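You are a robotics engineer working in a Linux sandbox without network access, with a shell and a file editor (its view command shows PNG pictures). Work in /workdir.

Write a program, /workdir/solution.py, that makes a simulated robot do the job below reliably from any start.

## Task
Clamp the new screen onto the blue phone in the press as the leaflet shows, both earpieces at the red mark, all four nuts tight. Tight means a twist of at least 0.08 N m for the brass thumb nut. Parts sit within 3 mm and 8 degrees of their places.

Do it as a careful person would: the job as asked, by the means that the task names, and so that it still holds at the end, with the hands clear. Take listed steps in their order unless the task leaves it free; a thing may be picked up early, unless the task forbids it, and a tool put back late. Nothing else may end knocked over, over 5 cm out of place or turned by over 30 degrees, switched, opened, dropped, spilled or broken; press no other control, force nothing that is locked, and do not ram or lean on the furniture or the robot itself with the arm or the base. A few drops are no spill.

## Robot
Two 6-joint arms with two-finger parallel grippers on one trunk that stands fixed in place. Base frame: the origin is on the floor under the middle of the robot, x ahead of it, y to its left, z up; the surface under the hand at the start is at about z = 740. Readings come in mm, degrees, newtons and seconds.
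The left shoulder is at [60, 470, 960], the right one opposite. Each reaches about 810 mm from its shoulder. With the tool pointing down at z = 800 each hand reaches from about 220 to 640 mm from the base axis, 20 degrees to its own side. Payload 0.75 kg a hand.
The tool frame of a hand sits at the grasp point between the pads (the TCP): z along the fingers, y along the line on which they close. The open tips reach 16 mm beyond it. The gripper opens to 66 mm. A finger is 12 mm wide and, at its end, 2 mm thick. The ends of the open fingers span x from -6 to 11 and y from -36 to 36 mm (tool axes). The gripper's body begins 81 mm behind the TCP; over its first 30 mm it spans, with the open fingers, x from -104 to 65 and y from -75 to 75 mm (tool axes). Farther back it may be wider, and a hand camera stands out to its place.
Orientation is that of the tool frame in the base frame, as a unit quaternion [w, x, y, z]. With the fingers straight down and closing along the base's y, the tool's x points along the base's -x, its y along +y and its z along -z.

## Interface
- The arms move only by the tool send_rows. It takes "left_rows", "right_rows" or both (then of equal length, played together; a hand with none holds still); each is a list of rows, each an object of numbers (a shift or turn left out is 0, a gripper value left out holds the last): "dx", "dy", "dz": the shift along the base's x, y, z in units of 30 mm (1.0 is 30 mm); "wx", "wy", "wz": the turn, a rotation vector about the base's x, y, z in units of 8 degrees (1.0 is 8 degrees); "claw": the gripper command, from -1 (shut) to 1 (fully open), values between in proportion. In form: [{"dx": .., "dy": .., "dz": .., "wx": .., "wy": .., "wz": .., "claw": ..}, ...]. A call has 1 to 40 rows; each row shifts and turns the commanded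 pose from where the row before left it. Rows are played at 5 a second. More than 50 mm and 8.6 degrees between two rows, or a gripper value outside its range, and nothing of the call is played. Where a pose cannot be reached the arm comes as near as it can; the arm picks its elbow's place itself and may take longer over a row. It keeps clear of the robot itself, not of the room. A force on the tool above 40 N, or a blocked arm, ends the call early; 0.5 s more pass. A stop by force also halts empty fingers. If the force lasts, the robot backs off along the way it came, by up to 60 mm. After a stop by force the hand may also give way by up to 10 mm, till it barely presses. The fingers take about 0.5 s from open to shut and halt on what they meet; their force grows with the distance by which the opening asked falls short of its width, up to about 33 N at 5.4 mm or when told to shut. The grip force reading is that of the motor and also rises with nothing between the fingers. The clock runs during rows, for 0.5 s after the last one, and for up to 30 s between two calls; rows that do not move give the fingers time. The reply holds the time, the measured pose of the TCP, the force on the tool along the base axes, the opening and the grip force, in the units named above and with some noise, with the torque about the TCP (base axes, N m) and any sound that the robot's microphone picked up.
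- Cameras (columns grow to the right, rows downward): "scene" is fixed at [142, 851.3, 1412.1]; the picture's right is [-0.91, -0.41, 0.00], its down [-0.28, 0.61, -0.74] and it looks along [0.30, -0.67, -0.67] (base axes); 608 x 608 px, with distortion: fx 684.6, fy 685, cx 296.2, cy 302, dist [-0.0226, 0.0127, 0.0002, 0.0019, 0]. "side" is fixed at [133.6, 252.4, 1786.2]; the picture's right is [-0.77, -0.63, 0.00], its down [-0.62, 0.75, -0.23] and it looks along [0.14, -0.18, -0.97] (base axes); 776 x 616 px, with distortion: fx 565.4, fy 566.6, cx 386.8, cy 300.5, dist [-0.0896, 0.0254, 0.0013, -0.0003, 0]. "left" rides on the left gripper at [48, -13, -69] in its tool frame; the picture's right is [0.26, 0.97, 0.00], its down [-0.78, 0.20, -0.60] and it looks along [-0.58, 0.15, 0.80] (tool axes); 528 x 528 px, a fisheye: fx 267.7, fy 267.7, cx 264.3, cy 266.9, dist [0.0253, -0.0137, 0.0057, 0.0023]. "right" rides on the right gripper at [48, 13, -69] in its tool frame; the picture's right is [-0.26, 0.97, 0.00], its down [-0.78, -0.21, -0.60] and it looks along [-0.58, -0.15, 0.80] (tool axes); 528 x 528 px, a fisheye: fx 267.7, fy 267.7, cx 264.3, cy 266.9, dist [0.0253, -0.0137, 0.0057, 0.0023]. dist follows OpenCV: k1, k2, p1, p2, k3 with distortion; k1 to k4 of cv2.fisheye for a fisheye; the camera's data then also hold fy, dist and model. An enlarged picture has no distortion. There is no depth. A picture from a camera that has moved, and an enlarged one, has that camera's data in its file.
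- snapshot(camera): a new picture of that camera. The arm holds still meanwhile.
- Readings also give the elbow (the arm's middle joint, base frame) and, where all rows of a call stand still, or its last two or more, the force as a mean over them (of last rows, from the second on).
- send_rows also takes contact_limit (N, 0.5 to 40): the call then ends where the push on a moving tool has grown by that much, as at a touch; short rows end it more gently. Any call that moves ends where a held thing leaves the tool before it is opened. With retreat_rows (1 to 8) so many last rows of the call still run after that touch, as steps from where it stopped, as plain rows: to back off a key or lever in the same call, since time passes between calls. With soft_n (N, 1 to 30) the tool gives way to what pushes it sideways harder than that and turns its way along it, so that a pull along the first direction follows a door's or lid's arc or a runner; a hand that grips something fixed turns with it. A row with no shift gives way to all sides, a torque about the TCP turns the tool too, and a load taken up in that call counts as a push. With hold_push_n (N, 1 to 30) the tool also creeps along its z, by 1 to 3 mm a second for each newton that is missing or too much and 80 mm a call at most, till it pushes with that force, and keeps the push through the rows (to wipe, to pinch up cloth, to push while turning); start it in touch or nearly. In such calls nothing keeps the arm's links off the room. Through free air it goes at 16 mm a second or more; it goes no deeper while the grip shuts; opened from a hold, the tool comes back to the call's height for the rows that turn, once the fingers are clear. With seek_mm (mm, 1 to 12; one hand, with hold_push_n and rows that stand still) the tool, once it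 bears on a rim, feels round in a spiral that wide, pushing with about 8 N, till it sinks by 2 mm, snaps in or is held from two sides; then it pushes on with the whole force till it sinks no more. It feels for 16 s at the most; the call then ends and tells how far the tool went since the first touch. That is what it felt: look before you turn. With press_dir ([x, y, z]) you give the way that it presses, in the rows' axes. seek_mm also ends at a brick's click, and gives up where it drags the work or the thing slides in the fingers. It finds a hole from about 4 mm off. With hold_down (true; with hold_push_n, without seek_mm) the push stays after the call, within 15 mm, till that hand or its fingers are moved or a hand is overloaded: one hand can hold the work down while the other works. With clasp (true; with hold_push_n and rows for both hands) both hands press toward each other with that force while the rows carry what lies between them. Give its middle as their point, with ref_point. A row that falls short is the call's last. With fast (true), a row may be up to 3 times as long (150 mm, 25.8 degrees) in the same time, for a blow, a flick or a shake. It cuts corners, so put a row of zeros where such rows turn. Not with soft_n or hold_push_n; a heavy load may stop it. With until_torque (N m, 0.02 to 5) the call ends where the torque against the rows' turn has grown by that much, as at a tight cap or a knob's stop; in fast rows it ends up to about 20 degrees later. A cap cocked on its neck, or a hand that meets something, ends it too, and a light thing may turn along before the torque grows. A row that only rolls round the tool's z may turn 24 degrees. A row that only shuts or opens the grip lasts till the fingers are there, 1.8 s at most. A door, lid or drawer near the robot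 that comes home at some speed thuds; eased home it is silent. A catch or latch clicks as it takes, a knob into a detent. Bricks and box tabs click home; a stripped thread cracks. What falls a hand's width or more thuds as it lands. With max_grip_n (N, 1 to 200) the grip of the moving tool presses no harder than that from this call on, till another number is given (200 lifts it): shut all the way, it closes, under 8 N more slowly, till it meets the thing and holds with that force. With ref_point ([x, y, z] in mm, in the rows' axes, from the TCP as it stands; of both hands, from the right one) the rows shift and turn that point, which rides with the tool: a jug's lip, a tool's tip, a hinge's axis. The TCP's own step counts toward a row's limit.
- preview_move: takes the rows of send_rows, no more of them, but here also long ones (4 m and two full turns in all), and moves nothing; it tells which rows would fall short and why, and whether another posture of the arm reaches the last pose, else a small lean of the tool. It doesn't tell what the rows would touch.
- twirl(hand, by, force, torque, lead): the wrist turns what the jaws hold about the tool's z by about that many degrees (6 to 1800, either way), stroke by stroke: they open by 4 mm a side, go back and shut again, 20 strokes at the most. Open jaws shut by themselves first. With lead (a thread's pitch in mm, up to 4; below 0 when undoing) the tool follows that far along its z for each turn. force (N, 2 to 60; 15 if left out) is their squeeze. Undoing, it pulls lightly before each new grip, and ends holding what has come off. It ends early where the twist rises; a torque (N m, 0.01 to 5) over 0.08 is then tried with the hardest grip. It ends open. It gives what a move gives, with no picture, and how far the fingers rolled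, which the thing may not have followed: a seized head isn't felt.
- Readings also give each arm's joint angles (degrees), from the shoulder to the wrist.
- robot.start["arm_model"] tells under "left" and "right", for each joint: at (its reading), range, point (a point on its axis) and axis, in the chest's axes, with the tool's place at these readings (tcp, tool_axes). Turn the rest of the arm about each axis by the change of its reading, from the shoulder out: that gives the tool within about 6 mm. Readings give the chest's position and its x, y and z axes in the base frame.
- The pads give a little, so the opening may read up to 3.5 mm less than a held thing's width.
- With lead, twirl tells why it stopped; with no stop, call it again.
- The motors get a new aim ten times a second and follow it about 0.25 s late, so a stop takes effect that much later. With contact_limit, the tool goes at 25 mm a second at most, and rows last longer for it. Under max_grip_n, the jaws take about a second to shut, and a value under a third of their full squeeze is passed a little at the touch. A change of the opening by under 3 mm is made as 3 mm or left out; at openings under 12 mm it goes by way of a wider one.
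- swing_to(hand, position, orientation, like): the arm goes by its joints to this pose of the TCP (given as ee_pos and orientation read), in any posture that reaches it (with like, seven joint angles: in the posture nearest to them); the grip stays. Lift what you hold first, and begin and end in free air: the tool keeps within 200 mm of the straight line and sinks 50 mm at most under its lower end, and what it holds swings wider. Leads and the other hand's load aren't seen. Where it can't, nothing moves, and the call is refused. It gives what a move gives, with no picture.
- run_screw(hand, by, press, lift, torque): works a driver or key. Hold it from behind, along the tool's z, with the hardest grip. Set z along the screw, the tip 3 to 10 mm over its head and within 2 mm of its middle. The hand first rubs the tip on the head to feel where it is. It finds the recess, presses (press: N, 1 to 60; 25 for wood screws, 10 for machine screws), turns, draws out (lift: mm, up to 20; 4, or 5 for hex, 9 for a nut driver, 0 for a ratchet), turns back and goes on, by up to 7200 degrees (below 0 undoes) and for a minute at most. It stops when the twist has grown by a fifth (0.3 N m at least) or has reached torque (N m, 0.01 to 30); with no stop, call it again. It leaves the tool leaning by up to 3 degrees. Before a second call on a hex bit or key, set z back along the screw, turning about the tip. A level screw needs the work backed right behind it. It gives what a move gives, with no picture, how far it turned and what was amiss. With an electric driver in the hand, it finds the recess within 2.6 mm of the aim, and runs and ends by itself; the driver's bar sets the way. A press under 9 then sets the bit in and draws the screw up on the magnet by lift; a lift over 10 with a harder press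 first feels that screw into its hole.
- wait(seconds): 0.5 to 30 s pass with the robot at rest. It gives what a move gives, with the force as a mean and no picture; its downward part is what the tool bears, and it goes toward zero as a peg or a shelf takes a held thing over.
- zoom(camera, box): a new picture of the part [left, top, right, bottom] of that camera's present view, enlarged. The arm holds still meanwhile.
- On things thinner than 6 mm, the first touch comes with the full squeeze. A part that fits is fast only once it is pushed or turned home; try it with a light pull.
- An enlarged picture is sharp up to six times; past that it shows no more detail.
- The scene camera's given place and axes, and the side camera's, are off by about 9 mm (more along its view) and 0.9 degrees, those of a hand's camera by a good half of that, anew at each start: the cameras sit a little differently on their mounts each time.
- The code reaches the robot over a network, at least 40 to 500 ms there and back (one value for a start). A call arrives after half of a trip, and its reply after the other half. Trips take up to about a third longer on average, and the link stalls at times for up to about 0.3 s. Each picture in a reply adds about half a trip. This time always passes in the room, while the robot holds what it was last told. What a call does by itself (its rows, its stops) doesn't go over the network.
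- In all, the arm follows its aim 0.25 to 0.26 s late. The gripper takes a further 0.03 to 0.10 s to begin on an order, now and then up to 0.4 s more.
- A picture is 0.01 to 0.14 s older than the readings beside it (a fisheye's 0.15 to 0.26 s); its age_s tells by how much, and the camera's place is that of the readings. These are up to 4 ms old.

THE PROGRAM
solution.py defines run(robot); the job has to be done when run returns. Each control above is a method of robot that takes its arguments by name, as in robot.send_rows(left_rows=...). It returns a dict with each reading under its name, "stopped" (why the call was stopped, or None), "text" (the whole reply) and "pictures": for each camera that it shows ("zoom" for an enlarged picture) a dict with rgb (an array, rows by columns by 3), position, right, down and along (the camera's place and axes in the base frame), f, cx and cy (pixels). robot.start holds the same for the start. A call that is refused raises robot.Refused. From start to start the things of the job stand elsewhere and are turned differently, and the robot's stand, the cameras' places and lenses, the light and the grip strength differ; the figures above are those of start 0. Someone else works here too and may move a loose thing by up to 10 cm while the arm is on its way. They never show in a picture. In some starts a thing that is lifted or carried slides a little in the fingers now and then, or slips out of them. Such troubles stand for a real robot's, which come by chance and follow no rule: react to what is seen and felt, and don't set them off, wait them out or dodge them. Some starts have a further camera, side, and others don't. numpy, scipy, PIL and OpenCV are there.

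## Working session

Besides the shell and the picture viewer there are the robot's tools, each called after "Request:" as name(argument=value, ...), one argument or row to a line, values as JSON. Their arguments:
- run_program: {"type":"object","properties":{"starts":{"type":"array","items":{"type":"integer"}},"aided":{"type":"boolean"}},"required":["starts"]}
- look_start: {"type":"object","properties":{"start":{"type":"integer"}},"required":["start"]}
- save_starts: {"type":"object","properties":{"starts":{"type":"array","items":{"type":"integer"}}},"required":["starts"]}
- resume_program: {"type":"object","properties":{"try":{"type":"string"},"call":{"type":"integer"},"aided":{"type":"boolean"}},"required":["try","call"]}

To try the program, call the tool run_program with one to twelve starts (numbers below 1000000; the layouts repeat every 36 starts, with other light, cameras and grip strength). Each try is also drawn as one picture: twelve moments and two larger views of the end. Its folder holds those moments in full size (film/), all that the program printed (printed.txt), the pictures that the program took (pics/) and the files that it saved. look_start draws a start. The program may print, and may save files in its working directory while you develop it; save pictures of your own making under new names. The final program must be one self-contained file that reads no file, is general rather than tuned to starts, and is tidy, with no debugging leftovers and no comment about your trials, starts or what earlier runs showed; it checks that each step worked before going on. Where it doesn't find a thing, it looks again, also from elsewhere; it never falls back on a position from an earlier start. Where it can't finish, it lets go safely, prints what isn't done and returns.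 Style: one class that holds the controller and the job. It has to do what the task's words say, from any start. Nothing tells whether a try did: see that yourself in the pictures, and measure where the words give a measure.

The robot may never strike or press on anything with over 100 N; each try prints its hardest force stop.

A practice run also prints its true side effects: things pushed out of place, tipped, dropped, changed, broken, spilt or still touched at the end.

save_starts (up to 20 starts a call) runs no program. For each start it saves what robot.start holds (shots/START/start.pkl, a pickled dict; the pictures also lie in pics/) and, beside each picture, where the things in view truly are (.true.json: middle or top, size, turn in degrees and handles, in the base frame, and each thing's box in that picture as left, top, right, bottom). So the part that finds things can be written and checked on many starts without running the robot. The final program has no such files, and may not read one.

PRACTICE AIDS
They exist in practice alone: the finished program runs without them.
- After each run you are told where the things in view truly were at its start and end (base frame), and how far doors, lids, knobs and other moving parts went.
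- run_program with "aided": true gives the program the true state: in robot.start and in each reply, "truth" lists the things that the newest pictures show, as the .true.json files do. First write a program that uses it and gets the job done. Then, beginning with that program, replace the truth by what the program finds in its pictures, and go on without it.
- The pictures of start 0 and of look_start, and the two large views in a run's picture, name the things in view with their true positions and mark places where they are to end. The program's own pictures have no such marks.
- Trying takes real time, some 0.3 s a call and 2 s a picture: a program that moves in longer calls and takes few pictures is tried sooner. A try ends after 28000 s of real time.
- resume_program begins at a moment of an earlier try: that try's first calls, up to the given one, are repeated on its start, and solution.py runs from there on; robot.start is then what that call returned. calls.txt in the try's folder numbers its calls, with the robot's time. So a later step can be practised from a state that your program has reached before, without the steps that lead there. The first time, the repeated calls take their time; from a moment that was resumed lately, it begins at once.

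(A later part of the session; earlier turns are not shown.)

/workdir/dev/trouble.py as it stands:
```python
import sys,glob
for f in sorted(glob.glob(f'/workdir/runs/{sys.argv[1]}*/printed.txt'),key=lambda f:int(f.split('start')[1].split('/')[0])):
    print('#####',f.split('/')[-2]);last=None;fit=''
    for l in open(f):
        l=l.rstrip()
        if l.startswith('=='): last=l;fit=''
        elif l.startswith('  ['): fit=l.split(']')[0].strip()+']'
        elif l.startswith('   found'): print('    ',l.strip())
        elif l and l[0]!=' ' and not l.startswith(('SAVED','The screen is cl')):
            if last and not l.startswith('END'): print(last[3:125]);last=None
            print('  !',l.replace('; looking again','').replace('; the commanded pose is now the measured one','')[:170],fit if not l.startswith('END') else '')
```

Request:
run_program(
  starts=[115,120,37,46,47,53,4,13],
)

```text
start 115: the program ran to its end; ended at 1302 s after 630 calls; force stops 0; side effects: none; picture: runs/056_start115/film.png
truly, at the start (base frame, mm): screen press middle [473.0, -2.0, 772.0], turned -93.0 degrees; orange corner stop middle [347.0, -40.0, 752.0], turned 169.0 degrees; orange corner stop middle [377.0, 113.0, 752.0], turned -52.0 degrees; orange corner stop middle [321.0, 309.0, 752.0], turned 36.0 degrees; orange corner stop middle [294.0, 223.0, 752.0], turned 6.0 degrees; green rubber pad middle [563.0, 315.0, 754.0], turned -110.0 degrees; open blue phone middle [533.0, 235.0, 757.0], turned -110.0 degrees; white screen bezel middle [503.0, 154.0, 754.0], turned -110.0 degrees; new phone screen middle [558.0, -184.0, 754.0], turned -100.0 degrees; yellow rubber pad middle [544.0, -269.0, 756.0], turned -100.0 degrees; pressure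 plate middle [529.0, -354.0, 758.0], turned -100.0 degrees; red clamp bar middle [285.0, -10.0, 745.0], turned 80.0 degrees; red clamp bar middle [294.0, -319.0, 745.0], turned 126.0 degrees; brass thumb nut middle [368.0, -105.0, 747.0], turned 0.0 degrees; brass thumb nut middle [386.0, -167.0, 747.0], turned -23.0 degrees; brass thumb nut middle [301.0, -176.0, 747.0], turned -63.0 degrees
truly, at the end (base frame, mm): screen press middle [406.0, 14.0, 772.0], turned -97.0 degrees; orange corner stop middle [464.0, -24.0, 766.0], turned -98.0 degrees; orange corner stop middle [339.0, -8.0, 766.0], turned 172.0 degrees; orange corner stop middle [472.0, 37.0, 766.0], turned -9.0 degrees; orange corner stop middle [347.0, 53.0, 766.0], turned 83.0 degrees; green rubber pad middle [406.0, 14.0, 755.0], turned 83.0 degrees; open blue phone middle [406.0, 15.0, 761.0], turned -97.0 degrees; white screen bezel middle [503.0, 154.0, 754.0], turned -110.0 degrees; new phone screen middle [558.0, -184.0, 754.0], turned -100.0 degrees; yellow rubber pad middle [544.0, -269.0, 756.0], turned -100.0 degrees; pressure plate middle [529.0, -354.0, 758.0], turned -100.0 degrees; red clamp bar middle [343.0, -208.0, 745.0], turned 90.0 degrees; red clamp bar middle [294.0, -319.0, 745.0], turned 126.0 degrees; brass thumb nut middle [368.0, -105.0, 747.0], turned 0.0 degrees; brass thumb nut middle [386.0, -167.0, 747.0], turned -23.0 degrees; brass thumb nut middle [301.0, -176.0, 747.0], turned -63.0 degrees

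start 120: the program ran to its end; ended at 1913 s after 997 calls; force stops 0; side effects: none; picture: runs/056_start120/film.png
truly, at the start (base frame, mm): screen press middle [433.0, 15.0, 772.0], turned -89.0 degrees; orange corner stop middle [347.0, 196.0, 752.0], turned -33.0 degrees; orange corner stop middle [293.0, 139.0, 752.0], turned 161.0 degrees; orange corner stop middle [305.0, -87.0, 752.0], turned -150.0 degrees; orange corner stop middle [283.0, 372.0, 752.0], turned 159.0 degrees; green rubber pad middle [467.0, 329.0, 754.0], turned -80.0 degrees; open blue phone middle [482.0, 244.0, 757.0], turned -80.0 degrees; white screen bezel middle [496.0, 159.0, 754.0], turned -80.0 degrees; new phone screen middle [462.0, -161.0, 754.0], turned -75.0 degrees; yellow rubber pad middle [484.0, -244.0, 756.0], turned -75.0 degrees; pressure plate middle [506.0, -327.0, 758.0], turned -75.0 degrees; red clamp bar middle [282.0, 28.0, 745.0], turned 82.0 degrees; red clamp bar middle [290.0, -276.0, 745.0], turned 84.0 degrees; brass thumb nut middle [300.0, -173.0, 747.0], turned 70.0 degrees; brass thumb nut middle [215.0, -119.0, 747.0], turned -137.0 degrees; brass thumb nut middle [339.0, -303.0, 747.0], turned 37.0 degrees
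truly, at the end (base frame, mm): screen press middle [401.0, 10.0, 772.0], turned -100.0 degrees; orange corner stop middle [333.0, -10.0, 766.0], turned 168.0 degrees; orange corner stop middle [344.0, 51.0, 766.0], turned 81.0 degrees; orange corner stop middle [458.0, -31.0, 766.0], turned -99.0 degrees; orange corner stop middle [468.0, 29.0, 766.0], turned -10.0 degrees; green rubber pad middle [401.0, 10.0, 755.0], turned -101.0 degrees; open blue phone middle [401.0, 10.0, 761.0], turned -101.0 degrees; white screen bezel middle [401.0, 11.0, 765.0], turned -100.0 degrees; new phone screen middle [401.0, 9.0, 767.0], turned -100.0 degrees; yellow rubber pad middle [401.0, 10.0, 772.0], turned -99.0 degrees; pressure plate middle [417.0, -77.0, 756.0], turned 67.0 degrees; red clamp bar middle [282.0, 28.0, 745.0], turned 82.0 degrees; red clamp bar middle [290.0, -276.0, 745.0], turned 84.0 degrees; brass thumb nut middle [300.0, -173.0, 747.0], turned 70.0 degrees; brass thumb nut middle [215.0, -119.0, 747.0], turned -137.0 degrees; brass thumb nut middle [339.0, -303.0, 747.0], turned 37.0 degrees

start 37: the program ran to its end; ended at 912 s after 416 calls; force stops 0; side effects: none; picture: runs/056_start37/film.png
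truly, at the start (base frame, mm): screen press middle [465.0, 55.0, 772.0], turned 88.0 degrees; orange corner stop middle [285.0, 391.0, 752.0], turned -97.0 degrees; orange corner stop middle [362.0, 326.0, 752.0], turned -169.0 degrees; orange corner stop middle [401.0, 206.0, 752.0], turned 124.0 degrees; orange corner stop middle [289.0, 197.0, 752.0], turned 169.0 degrees; green rubber pad middle [532.0, 368.0, 754.0], turned -81.0 degrees; open blue phone middle [546.0, 283.0, 757.0], turned -81.0 degrees; white screen bezel middle [559.0, 198.0, 754.0], turned -81.0 degrees; new phone screen middle [527.0, -89.0, 754.0], turned -80.0 degrees; yellow rubber pad middle [542.0, -173.0, 756.0], turned -80.0 degrees; pressure plate middle [557.0, -258.0, 758.0], turned -80.0 degrees; red clamp bar middle [280.0, -296.0, 745.0], turned 95.0 degrees; red clamp bar middle [352.0, -310.0, 745.0], turned -96.0 degrees; brass thumb nut middle [363.0, -86.0, 747.0], turned 153.0 degrees; brass thumb nut middle [322.0, -157.0, 747.0], turned 174.0 degrees; brass thumb nut middle [293.0, -54.0, 747.0], turned 147.0 degrees
truly, at the end (base frame, mm): screen press middle [369.0, 33.0, 772.0], turned 83.0 degrees; orange corner stop middle [427.0, -6.0, 766.0], turned -97.0 degrees; orange corner stop middle [310.0, 71.0, 766.0], turned 83.0 degrees; orange corner stop middle [435.0, 55.0, 766.0], turned -7.0 degrees; orange corner stop middle [302.0, 11.0, 766.0], turned 174.0 degrees; green rubber pad middle [370.0, 41.0, 768.0], turned 83.0 degrees; open blue phone middle [546.0, 283.0, 757.0], turned -81.0 degrees; white screen bezel middle [559.0, 198.0, 754.0], turned -81.0 degrees; new phone screen middle [527.0, -89.0, 754.0], turned -80.0 degrees; yellow rubber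 pad middle [542.0, -173.0, 756.0], turned -80.0 degrees; pressure plate middle [557.0, -258.0, 758.0], turned -80.0 degrees; red clamp bar middle [280.0, -296.0, 745.0], turned 95.0 degrees; red clamp bar middle [352.0, -310.0, 745.0], turned -96.0 degrees; brass thumb nut middle [363.0, -86.0, 747.0], turned 153.0 degrees; brass thumb nut middle [322.0, -157.0, 747.0], turned 174.0 degrees; brass thumb nut middle [304.0, -117.0, 747.0], turned 148.0 degrees

start 46: the program ran to its end; ended at 957 s after 517 calls; force stops 0; side effects: none; picture: runs/056_start46/film.png
truly, at the start (base frame, mm): screen press middle [419.0, 52.0, 772.0], turned -88.0 degrees; orange corner stop middle [289.0, 162.0, 752.0], turned 157.0 degrees; orange corner stop middle [376.0, 216.0, 752.0], turned -177.0 degrees; orange corner stop middle [270.0, 41.0, 752.0], turned -91.0 degrees; orange corner stop middle [383.0, 357.0, 752.0], turned -140.0 degrees; green rubber pad middle [511.0, 357.0, 754.0], turned -92.0 degrees; open blue phone middle [508.0, 271.0, 757.0], turned -92.0 degrees; white screen bezel middle [504.0, 185.0, 754.0], turned -92.0 degrees; new phone screen middle [520.0, -105.0, 754.0], turned -87.0 degrees; yellow rubber pad middle [525.0, -191.0, 756.0], turned -87.0 degrees; pressure plate middle [530.0, -277.0, 758.0], turned -87.0 degrees; red clamp bar middle [263.0, -114.0, 745.0], turned -93.0 degrees; red clamp bar middle [364.0, -326.0, 745.0], turned 11.0 degrees; brass thumb nut middle [280.0, -16.0, 747.0], turned -24.0 degrees; brass thumb nut middle [330.0, -60.0, 747.0], turned -145.0 degrees; brass thumb nut middle [328.0, -147.0, 747.0], turned 61.0 degrees
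truly, at the end (base frame, mm): screen press middle [379.0, 2.0, 772.0], turned -80.0 degrees; orange corner stop middle [447.0, -17.0, 766.0], turned -82.0 degrees; orange corner stop middle [436.0, 43.0, 766.0], turned 10.0 degrees; orange corner stop middle [323.0, -40.0, 766.0], turned -173.0 degrees; orange corner stop middle [311.0, 20.0, 766.0], turned 99.0 degrees; green rubber pad middle [379.0, 2.0, 755.0], turned -79.0 degrees; open blue phone middle [380.0, 1.0, 761.0], turned -79.0 degrees; white screen bezel middle [407.0, 52.0, 761.0], turned -93.0 degrees; new phone screen middle [520.0, -105.0, 754.0], turned -87.0 degrees; yellow rubber pad middle [525.0, -191.0, 756.0], turned -87.0 degrees; pressure plate middle [530.0, -277.0, 758.0], turned -87.0 degrees; red clamp bar middle [263.0, -114.0, 745.0], turned -93.0 degrees; red clamp bar middle [364.0, -326.0, 745.0], turned 11.0 degrees; brass thumb nut middle [370.0, -138.0, 747.0], turned -30.0 degrees; brass thumb nut middle [359.0, -179.0, 747.0], turned -146.0 degrees; brass thumb nut middle [328.0, -147.0, 747.0], turned 61.0 degrees

start 47: the program ran to its end; ended at 643 s after 365 calls; force stops 0; side effects: none; picture: runs/056_start47/film.png
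truly, at the start (base frame, mm): screen press middle [437.0, 53.0, 772.0], turned -94.0 degrees; orange corner stop middle [301.0, -26.0, 752.0], turned -151.0 degrees; orange corner stop middle [367.0, 375.0, 752.0], turned -17.0 degrees; orange corner stop middle [277.0, 46.0, 752.0], turned 1.0 degrees; orange corner stop middle [365.0, 187.0, 752.0], turned -115.0 degrees; green rubber pad middle [523.0, 360.0, 754.0], turned -90.0 degrees; open blue phone middle [523.0, 274.0, 757.0], turned -90.0 degrees; white screen bezel middle [523.0, 188.0, 754.0], turned -90.0 degrees; new phone screen middle [532.0, -100.0, 754.0], turned -93.0 degrees; yellow rubber pad middle [527.0, -186.0, 756.0], turned -93.0 degrees; pressure plate middle [523.0, -272.0, 758.0], turned -93.0 degrees; red clamp bar middle [289.0, 142.0, 745.0], turned 76.0 degrees; red clamp bar middle [255.0, -183.0, 745.0], turned 119.0 degrees; brass thumb nut middle [332.0, -103.0, 747.0], turned -6.0 degrees; brass thumb nut middle [327.0, -204.0, 747.0], turned -72.0 degrees; brass thumb nut middle [363.0, -311.0, 747.0], turned -68.0 degrees
truly, at the end (base frame, mm): screen press middle [361.0, 30.0, 772.0], turned -91.0 degrees; orange corner stop middle [299.0, 62.0, 766.0], turned 89.0 degrees; orange corner stop middle [423.0, -2.0, 766.0], turned -91.0 degrees; orange corner stop middle [425.0, 60.0, 766.0], turned -1.0 degrees; orange corner stop middle [297.0, 1.0, 766.0], turned 179.0 degrees; green rubber pad middle [457.0, 210.0, 757.0], turned 6.0 degrees; open blue phone middle [523.0, 274.0, 757.0], turned -90.0 degrees; white screen bezel middle [523.0, 188.0, 754.0], turned -90.0 degrees; new phone screen middle [532.0, -100.0, 754.0], turned -93.0 degrees; yellow rubber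 pad middle [527.0, -186.0, 756.0], turned -93.0 degrees; pressure plate middle [523.0, -272.0, 758.0], turned -93.0 degrees; red clamp bar middle [305.0, 200.0, 745.0], turned 76.0 degrees; red clamp bar middle [255.0, -183.0, 745.0], turned 119.0 degrees; brass thumb nut middle [332.0, -103.0, 747.0], turned -6.0 degrees; brass thumb nut middle [327.0, -204.0, 747.0], turned -72.0 degrees; brass thumb nut middle [363.0, -311.0, 747.0], turned -68.0 degrees

start 53: the program ran to its end; ended at 2279 s after 1215 calls; force stops 0; side effects: none; picture: runs/056_start53/film.png
truly, at the start (base frame, mm): screen press middle [540.0, 141.0, 772.0], turned -93.0 degrees; orange corner stop middle [375.0, 470.0, 752.0], turned 54.0 degrees; orange corner stop middle [453.0, 280.0, 752.0], turned -23.0 degrees; orange corner stop middle [365.0, 375.0, 752.0], turned -57.0 degrees; orange corner stop middle [398.0, 244.0, 752.0], turned 16.0 degrees; green rubber pad middle [635.0, 480.0, 754.0], turned -97.0 degrees; open blue phone middle [625.0, 395.0, 757.0], turned -97.0 degrees; white screen bezel middle [615.0, 310.0, 754.0], turned -97.0 degrees; new phone screen middle [566.0, -29.0, 754.0], turned -101.0 degrees; yellow rubber pad middle [550.0, -114.0, 756.0], turned -101.0 degrees; pressure plate middle [533.0, -198.0, 758.0], turned -101.0 degrees; red clamp bar middle [376.0, 108.0, 745.0], turned 86.0 degrees; red clamp bar middle [329.0, -111.0, 745.0], turned -81.0 degrees; brass thumb nut middle [377.0, -6.0, 747.0], turned -161.0 degrees; brass thumb nut middle [404.0, -65.0, 747.0], turned -117.0 degrees; brass thumb nut middle [405.0, -184.0, 747.0], turned -70.0 degrees
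truly, at the end (base frame, mm): screen press middle [401.0, 99.0, 772.0], turned -82.0 degrees; orange corner stop middle [334.0, 120.0, 766.0], turned 98.0 degrees; orange corner stop middle [459.0, 138.0, 766.0], turned 8.0 degrees; orange corner stop middle [343.0, 59.0, 766.0], turned -172.0 degrees; orange corner stop middle [468.0, 77.0, 766.0], turned -82.0 degrees; green rubber pad middle [400.0, 99.0, 755.0], turned 99.0 degrees; open blue phone middle [400.0, 99.0, 761.0], turned -81.0 degrees; white screen bezel middle [400.0, 98.0, 765.0], turned 98.0 degrees; new phone screen middle [401.0, 99.0, 767.0], turned -81.0 degrees; yellow rubber pad middle [401.0, 99.0, 772.0], turned -81.0 degrees; pressure plate middle [401.0, 99.0, 780.0], turned 99.0 degrees; red clamp bar middle [418.0, 105.0, 795.0], turned -84.0 degrees; red clamp bar middle [380.0, -272.0, 745.0], turned 180.0 degrees; brass thumb nut middle [380.0, -152.0, 747.0], turned -167.0 degrees; brass thumb nut middle [404.0, -65.0, 747.0], turned -117.0 degrees; brass thumb nut middle [405.0, -184.0, 747.0], turned -70.0 degrees

start 4: the program ran to its end; ended at 631 s after 348 calls; force stops 0; side effects: none; picture: runs/056_start4/film.png
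truly, at the start (base frame, mm): screen press middle [472.0, 53.0, 772.0], turned -99.0 degrees; orange corner stop middle [358.0, 413.0, 752.0], turned -101.0 degrees; orange corner stop middle [288.0, 212.0, 752.0], turned 75.0 degrees; orange corner stop middle [338.0, 215.0, 752.0], turned 177.0 degrees; orange corner stop middle [354.0, 343.0, 752.0], turned 107.0 degrees; green rubber pad middle [509.0, 376.0, 754.0], turned -102.0 degrees; open blue phone middle [491.0, 292.0, 757.0], turned -102.0 degrees; white screen bezel middle [474.0, 208.0, 754.0], turned -102.0 degrees; new phone screen middle [570.0, -97.0, 754.0], turned -87.0 degrees; yellow rubber pad middle [575.0, -182.0, 756.0], turned -87.0 degrees; pressure plate middle [580.0, -268.0, 758.0], turned -87.0 degrees; red clamp bar middle [318.0, -91.0, 745.0], turned 118.0 degrees; red clamp bar middle [336.0, -267.0, 745.0], turned -104.0 degrees; brass thumb nut middle [426.0, -90.0, 747.0], turned -166.0 degrees; brass thumb nut middle [404.0, -176.0, 747.0], turned -125.0 degrees; brass thumb nut middle [442.0, -243.0, 747.0], turned -1.0 degrees
truly, at the end (base frame, mm): screen press middle [395.0, 12.0, 772.0], turned -106.0 degrees; orange corner stop middle [448.0, -35.0, 766.0], turned -105.0 degrees; orange corner stop middle [343.0, 58.0, 766.0], turned 74.0 degrees; orange corner stop middle [327.0, -1.0, 766.0], turned 164.0 degrees; orange corner stop middle [464.0, 24.0, 766.0], turned -16.0 degrees; green rubber pad middle [464.0, 230.0, 756.0], turned -103.0 degrees; open blue phone middle [491.0, 292.0, 757.0], turned -102.0 degrees; white screen bezel middle [474.0, 208.0, 754.0], turned -102.0 degrees; new phone screen middle [570.0, -97.0, 754.0], turned -87.0 degrees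; yellow rubber pad middle [575.0, -182.0, 756.0], turned -87.0 degrees; pressure plate middle [580.0, -268.0, 758.0], turned -87.0 degrees; red clamp bar middle [320.0, -119.0, 745.0], turned 0.0 degrees; red clamp bar middle [336.0, -267.0, 745.0], turned -104.0 degrees; brass thumb nut middle [409.0, -135.0, 747.0], turned -169.0 degrees; brass thumb nut middle [404.0, -176.0, 747.0], turned -125.0 degrees; brass thumb nut middle [442.0, -243.0, 747.0], turned -1.0 degrees

start 13: the program ran to its end; ended at 1444 s after 785 calls; force stops 0; side effects: none; picture: runs/056_start13/film.png
truly, at the start (base frame, mm): screen press middle [538.0, -17.0, 772.0], turned -91.0 degrees; orange corner stop middle [405.0, 305.0, 752.0], turned 56.0 degrees; orange corner stop middle [392.0, 212.0, 752.0], turned 102.0 degrees; orange corner stop middle [374.0, 65.0, 752.0], turned -127.0 degrees; orange corner stop middle [436.0, 104.0, 752.0], turned -73.0 degrees; green rubber pad middle [578.0, 304.0, 754.0], turned -76.0 degrees; open blue phone middle [599.0, 221.0, 757.0], turned -76.0 degrees; white screen bezel middle [621.0, 138.0, 754.0], turned -76.0 degrees; new phone screen middle [623.0, -166.0, 754.0], turned -106.0 degrees; yellow rubber pad middle [600.0, -249.0, 756.0], turned -106.0 degrees; pressure plate middle [576.0, -332.0, 758.0], turned -106.0 degrees; red clamp bar middle [366.0, -128.0, 745.0], turned -101.0 degrees; red clamp bar middle [373.0, -390.0, 745.0], turned -19.0 degrees; brass thumb nut middle [441.0, -164.0, 747.0], turned -155.0 degrees; brass thumb nut middle [323.0, -215.0, 747.0], turned -81.0 degrees; brass thumb nut middle [330.0, -284.0, 747.0], turned 104.0 degrees
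truly, at the end (base frame, mm): screen press middle [405.0, 2.0, 772.0], turned -87.0 degrees; orange corner stop middle [340.0, 29.0, 766.0], turned 94.0 degrees; orange corner stop middle [343.0, -32.0, 766.0], turned -179.0 degrees; orange corner stop middle [466.0, 35.0, 766.0], turned 3.0 degrees; orange corner stop middle [469.0, -26.0, 766.0], turned -87.0 degrees; green rubber pad middle [405.0, 2.0, 755.0], turned 93.0 degrees; open blue phone middle [406.0, -6.0, 772.0], turned -87.0 degrees; white screen bezel middle [621.0, 138.0, 754.0], turned -76.0 degrees; new phone screen middle [623.0, -166.0, 754.0], turned -106.0 degrees; yellow rubber pad middle [600.0, -249.0, 756.0], turned -106.0 degrees; pressure plate middle [576.0, -332.0, 758.0], turned -106.0 degrees; red clamp bar middle [357.0, -149.0, 745.0], turned -30.0 degrees; red clamp bar middle [373.0, -390.0, 745.0], turned -19.0 degrees; brass thumb nut middle [441.0, -164.0, 747.0], turned -155.0 degrees; brass thumb nut middle [323.0, -215.0, 747.0], turned -81.0 degrees; brass thumb nut middle [330.0, -284.0, 747.0], turned 104.0 degrees
```

```bash
cd /workdir; wc -l src/*.py; python3 dev/trouble.py 056 | cut -c1-220 | head -150
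```

```text
  699 src/a_head.py
  207 src/b_control.py
  131 src/c_look.py
  100 src/d_find.py
  216 src/e_plan.py
  250 src/f_handle.py
  200 src/g_job.py
 1803 total
##### 056_start4
t597 DROP green pad route 0.40 [   7.  231.   77.   -0.   -0. -178.]
  ! dropped green pad route 0.40 
     found green pad [464.1 219.7 741.    4.3   8.  164.5] 0.64
  ! Stopped because there is no way to get the green pad into the press. Not done: fitting the green pad, fitting the phone, fitting the bezel, fitting the screen, fitting th 
  ! END t 631.2 calls 348 cpu 53 
##### 056_start13
t745 DROP green pad route 0.95 [  9.  14.  83.   0.   0. 172.]
  ! dropped green pad route 0.95 
     found green pad [408.9  10.4 770.   -1.3 -42.7 170.1] 0.88
t832 green pad R tilt28 NUDGE cost 17 from [409.  10. 770. 170.] slot [  0.   0.   3. 180.]
  ! the green pad is not in its place [38]
     found green pad [407.3  -0.1 766.9  27.5  -0.8   0.1] 0.81
t886 green pad L tilt28 NUDGE cost 18 from [407.  -0. 767.   0.] slot [0. 0. 3. 0.]
  ! the green pad is not in its place [41]
     found green pad [408.1   0.3 767.3  27.3  -0.   -0.3] 0.89
t939 green pad R tilt27 (-6.5, 0, 0, 0) cost 37 from [408.   0. 767.  -0.] slot [  0.   0.   3. 180.]
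  ! the fingers have missed the green pad [42]
     found green pad [406.4   7.8 766.8  25.    0.9   0.8] 0.95
t1057 DROP phone dip [ 2. -9. 43. -8. -0.  0.]
  ! dropped phone dip 
  ! a phone is not to be found 
  ! Stopped because a phone is not to be found. Not done: fitting the phone, fitting the bezel, fitting the screen, fitting the yellow pad, fitting the pressure plate, fittin 
  ! END t 1444.2 calls 785 cpu 133 
##### 056_start37
t442 corner stop L tilt0 (7, 0, 0, 0) cost 13 from [390. 205. 740. -58.] slot [ 70.  38.   0. 180.]
  ! the corner stop is not where it was [5]
     found corner stop [437.9 165.  740.    0.    0.  -57.6] 0.94
t759 DROP green pad dip [-0. -9. 45. -2. -0.  0.]
  ! dropped green pad dip 
     found green pad [365.4  34.  779.2  -3.3  -3.6 171.2] 0.84
t862 green pad L tilt3 (-6.5, 0, 0, 0) cost 36 from [365.  34. 779. 171.] slot [0. 0. 3. 0.]
  ! the green pad is not where it was [36]
     found green pad [379.7  38.5 745.4  16.9 -25.5 167. ] 0.7
  ! Stopped because there is no way to get the green pad into the press. Not done: fitting the green pad, fitting the phone, fitting the bezel, fitting the screen, fitting th [36]
  ! END t 912.1 calls 416 cpu 65 
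##### 056_start46
t568 DROP green pad route 0.43 [109. 187.  74.   0.   0.  -7.]
  ! dropped green pad route 0.43 
     found green pad [459.8 194.8 740.4  -2.    0.9   1.8] 0.71
t595 green pad L tilt2 (0, 0, 0, 0) cost 167 from [460. 195. 740.   2.] to [375. 195.  90.]
  ! the green pad is not where it was [37]
     found green pad [457.5 203.7 754.2   0.3   0.1   2.6] 1.0
t643 DROP green pad route 0.98 [ 3.  4. 85.  0.  0. -0.]
  ! dropped green pad route 0.98 
     found green pad [380.8  13.  766.1  27.8   3.4   9.9] 0.95
t788 DROP phone dip [ 0. -7. 38. -3. -0. -0.]
  ! dropped phone dip 
     found phone [383.1   1.7 758.5  -0.4   0.2  10.8] 0.76
t914 DROP bezel route 0.76 [37. 38. 83.  0.  0. -3.]
  ! dropped bezel route 0.76 
     found bezel [406.2  49.3 749.3  10.6  14.1 174.9] 0.69
  ! Stopped because there is no way to get the bezel into the press. Not done: fitting the bezel, fitting the screen, fitting the yellow pad, fitting the pressure plate, fitt 
  ! END t 957.0 calls 517 cpu 93 
##### 056_start47
t242 clamp bar L tilt0 (2, 0, 0, 10) cost 126 from [289. 142. 740.  76.] to [315. 210.  30.]
  ! the clamp bar is not where it was [5]
     found clamp bar [304.2 201.5 740.    0.    0.   76.1] 0.88
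t556 DROP green pad route 0.45 [ 86. 184.  85.   0.   0.  81.]
  ! dropped green pad route 0.45 
     found green pad [458.6 205.3 749.9 -21.7 -27.8  92.5] 0.79
  ! Stopped because there is no way to get the green pad into the press. Not done: fitting the green pad, fitting the phone, fitting the bezel, fitting the screen, fitting th 
  ! END t 643.1 calls 365 cpu 56 
##### 056_start53
t733 DROP green pad dip [-1.  6. 47.  9.  0. -0.]
  ! dropped green pad dip 
     found green pad [395.7 108.5 766.2  25.9   1.2   9.5] 0.91
t872 DROP phone route 0.49 [134. 134.  73.   0.   0.  -8.]
  ! dropped phone route 0.49 
     found phone [508.5 249.1 743.7   3.9   0.1   0.3] 0.96
t946 DROP phone dip [-0. -4. 39. -4. -0. -0.]
  ! dropped phone dip 
     found phone [396.7  99.3 758.2  -0.1  -0.1   7.7] 0.73
t1070 DROP bezel dip [ 0. -5. 48. -7. -0. -0.]
  ! dropped bezel dip 
     found bezel [397.6  93.6 770.3 -13.   -0.7   7.8] 0.84
t1160 bezel L tilt13 (-6.5, 180, 0, 0) cost 36 from [398.  94. 770.   8.] slot [ 0.  0. 10.  0.]
  ! the bezel has slipped [52]
     found bezel [398.3  87.1 771.4 -15.   -0.4   8.2] 0.7
t1326 DROP screen dip [-1.  5. 37. 12.  0.  0.]
  ! dropped screen dip 
     found screen [394.9  98.6 763.3   0.    0.6   8.2] 0.95
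t1584 DROP yellow pad dip [ 0.  7. 47.  2.  0. -0.]
  ! dropped yellow pad dip 
     found yellow pad [391.5 102.1 780.2  -0.1  -2.    6.2] 0.91
t1617 yellow pad L tilt2 (-3.5, 0, 0, 0) cost 16 from [392. 102. 780.   6.] slot [ 0.  0. 15.  0.]
  ! the yellow pad is not where it was [70]
     found yellow pad [395.8 105.7 773.    9.3   2.4   7.4] 0.97
t1786 DROP pressure plate dip [-1. -8. 41. -7.  0.  0.]
  ! dropped pressure plate dip 
     found pressure plate [394.   89.8 777.5   0.8   4.   10.6] 0.91
t1886 DROP clamp bar route 0.98 [ 30.   4.  76.   0.   0. -89.]
  ! dropped clamp bar route 0.98 
  ! a clamp bar is not to be found 
  ! Stopped because a clamp bar is not to be found. Not done: fitting the clamp bars. 
  ! END t 2278.6 calls 1215 cpu 300 
##### 056_start115
t699 DROP green pad dip [-0. -9. 41. -3.  0. -0.]
  ! dropped green pad dip 
     found green pad [406.1   5.1 762.2   4.1  40.5 168.5] 0.72
t865 DROP phone dip [ 1.  6. 45.  4.  0.  0.]
  ! dropped phone dip 
  ! a phone is not to be found 
  ! Stopped because a phone is not to be found. Not done: fitting the phone, fitting the bezel, fitting the screen, fitting the yellow pad, fitting the pressure plate, fittin 
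  ! END t 1302.2 calls 630 cpu 110 
##### 056_start120
t508 DROP green pad dip [  0.  -6.  43.  -0.   5. 180.]
  ! dropped green pad dip 
     found green pad [401.9  28.8 748.7   6.1  10.5 165.5] 0.96
t654 green pad L tilt8 (-6.5, 180, 0, 0) cost 51 from [402.  29. 749. 165.] slot [0. 0. 3. 0.]
  ! the green pad is not where it was [31]
     found green pad [396.1  13.4 764.6  15.2  -1.4 170.8] 0.99
t755 DROP green pad dip [-1.  4. 50.  6.  0.  0.]
  ! dropped green pad dip 
     found green pad [394.6  14.2 774.    4.5 -32.6 170.5] 0.82
t966 DROP phone dip [-0. -5. 37. -6. -0. -0.]
  ! dropped phone dip 
     found phone [399.9  11.9 758.8   2.9  -0.   -9.8] 0.59
t1213 DROP bezel dip [-2.  7. 37.  4. -0. -0.]
  ! dropped bezel dip 
     found bezel [401.   19.7 769.7  -3.1 -20.1 171.7] 0.9
t1444 DROP screen dip [ 1.  7. 45.  6.  0.  0.]
  ! dropped screen dip 
     found screen [397.1  20.3 772.2  11.9  -0.9  -9.6] 0.84
t1674 DROP yellow pad route 0.51 [  61. -117.   82.    0.    0.  103.]
  ! dropped yellow pad route 0.51 
     found yellow pad [ 437.8 -114.2  751.5    1.1    0.3   92.3] 0.88
t1806 DROP pressure plate route 0.70 [ 48. -96.  84.   0.   0. 133.]
  ! dropped pressure plate route 0.70 
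     found pressure plate [415.9 -74.1 747.7   0.4 -12.3 157.9] 0.94
  ! Stopped because there is no way to get the pressure plate into the press. Not done: fitting the pressure plate, fitting the clamp bars. 
  ! END t 1912.5 calls 997 cpu 166 
```

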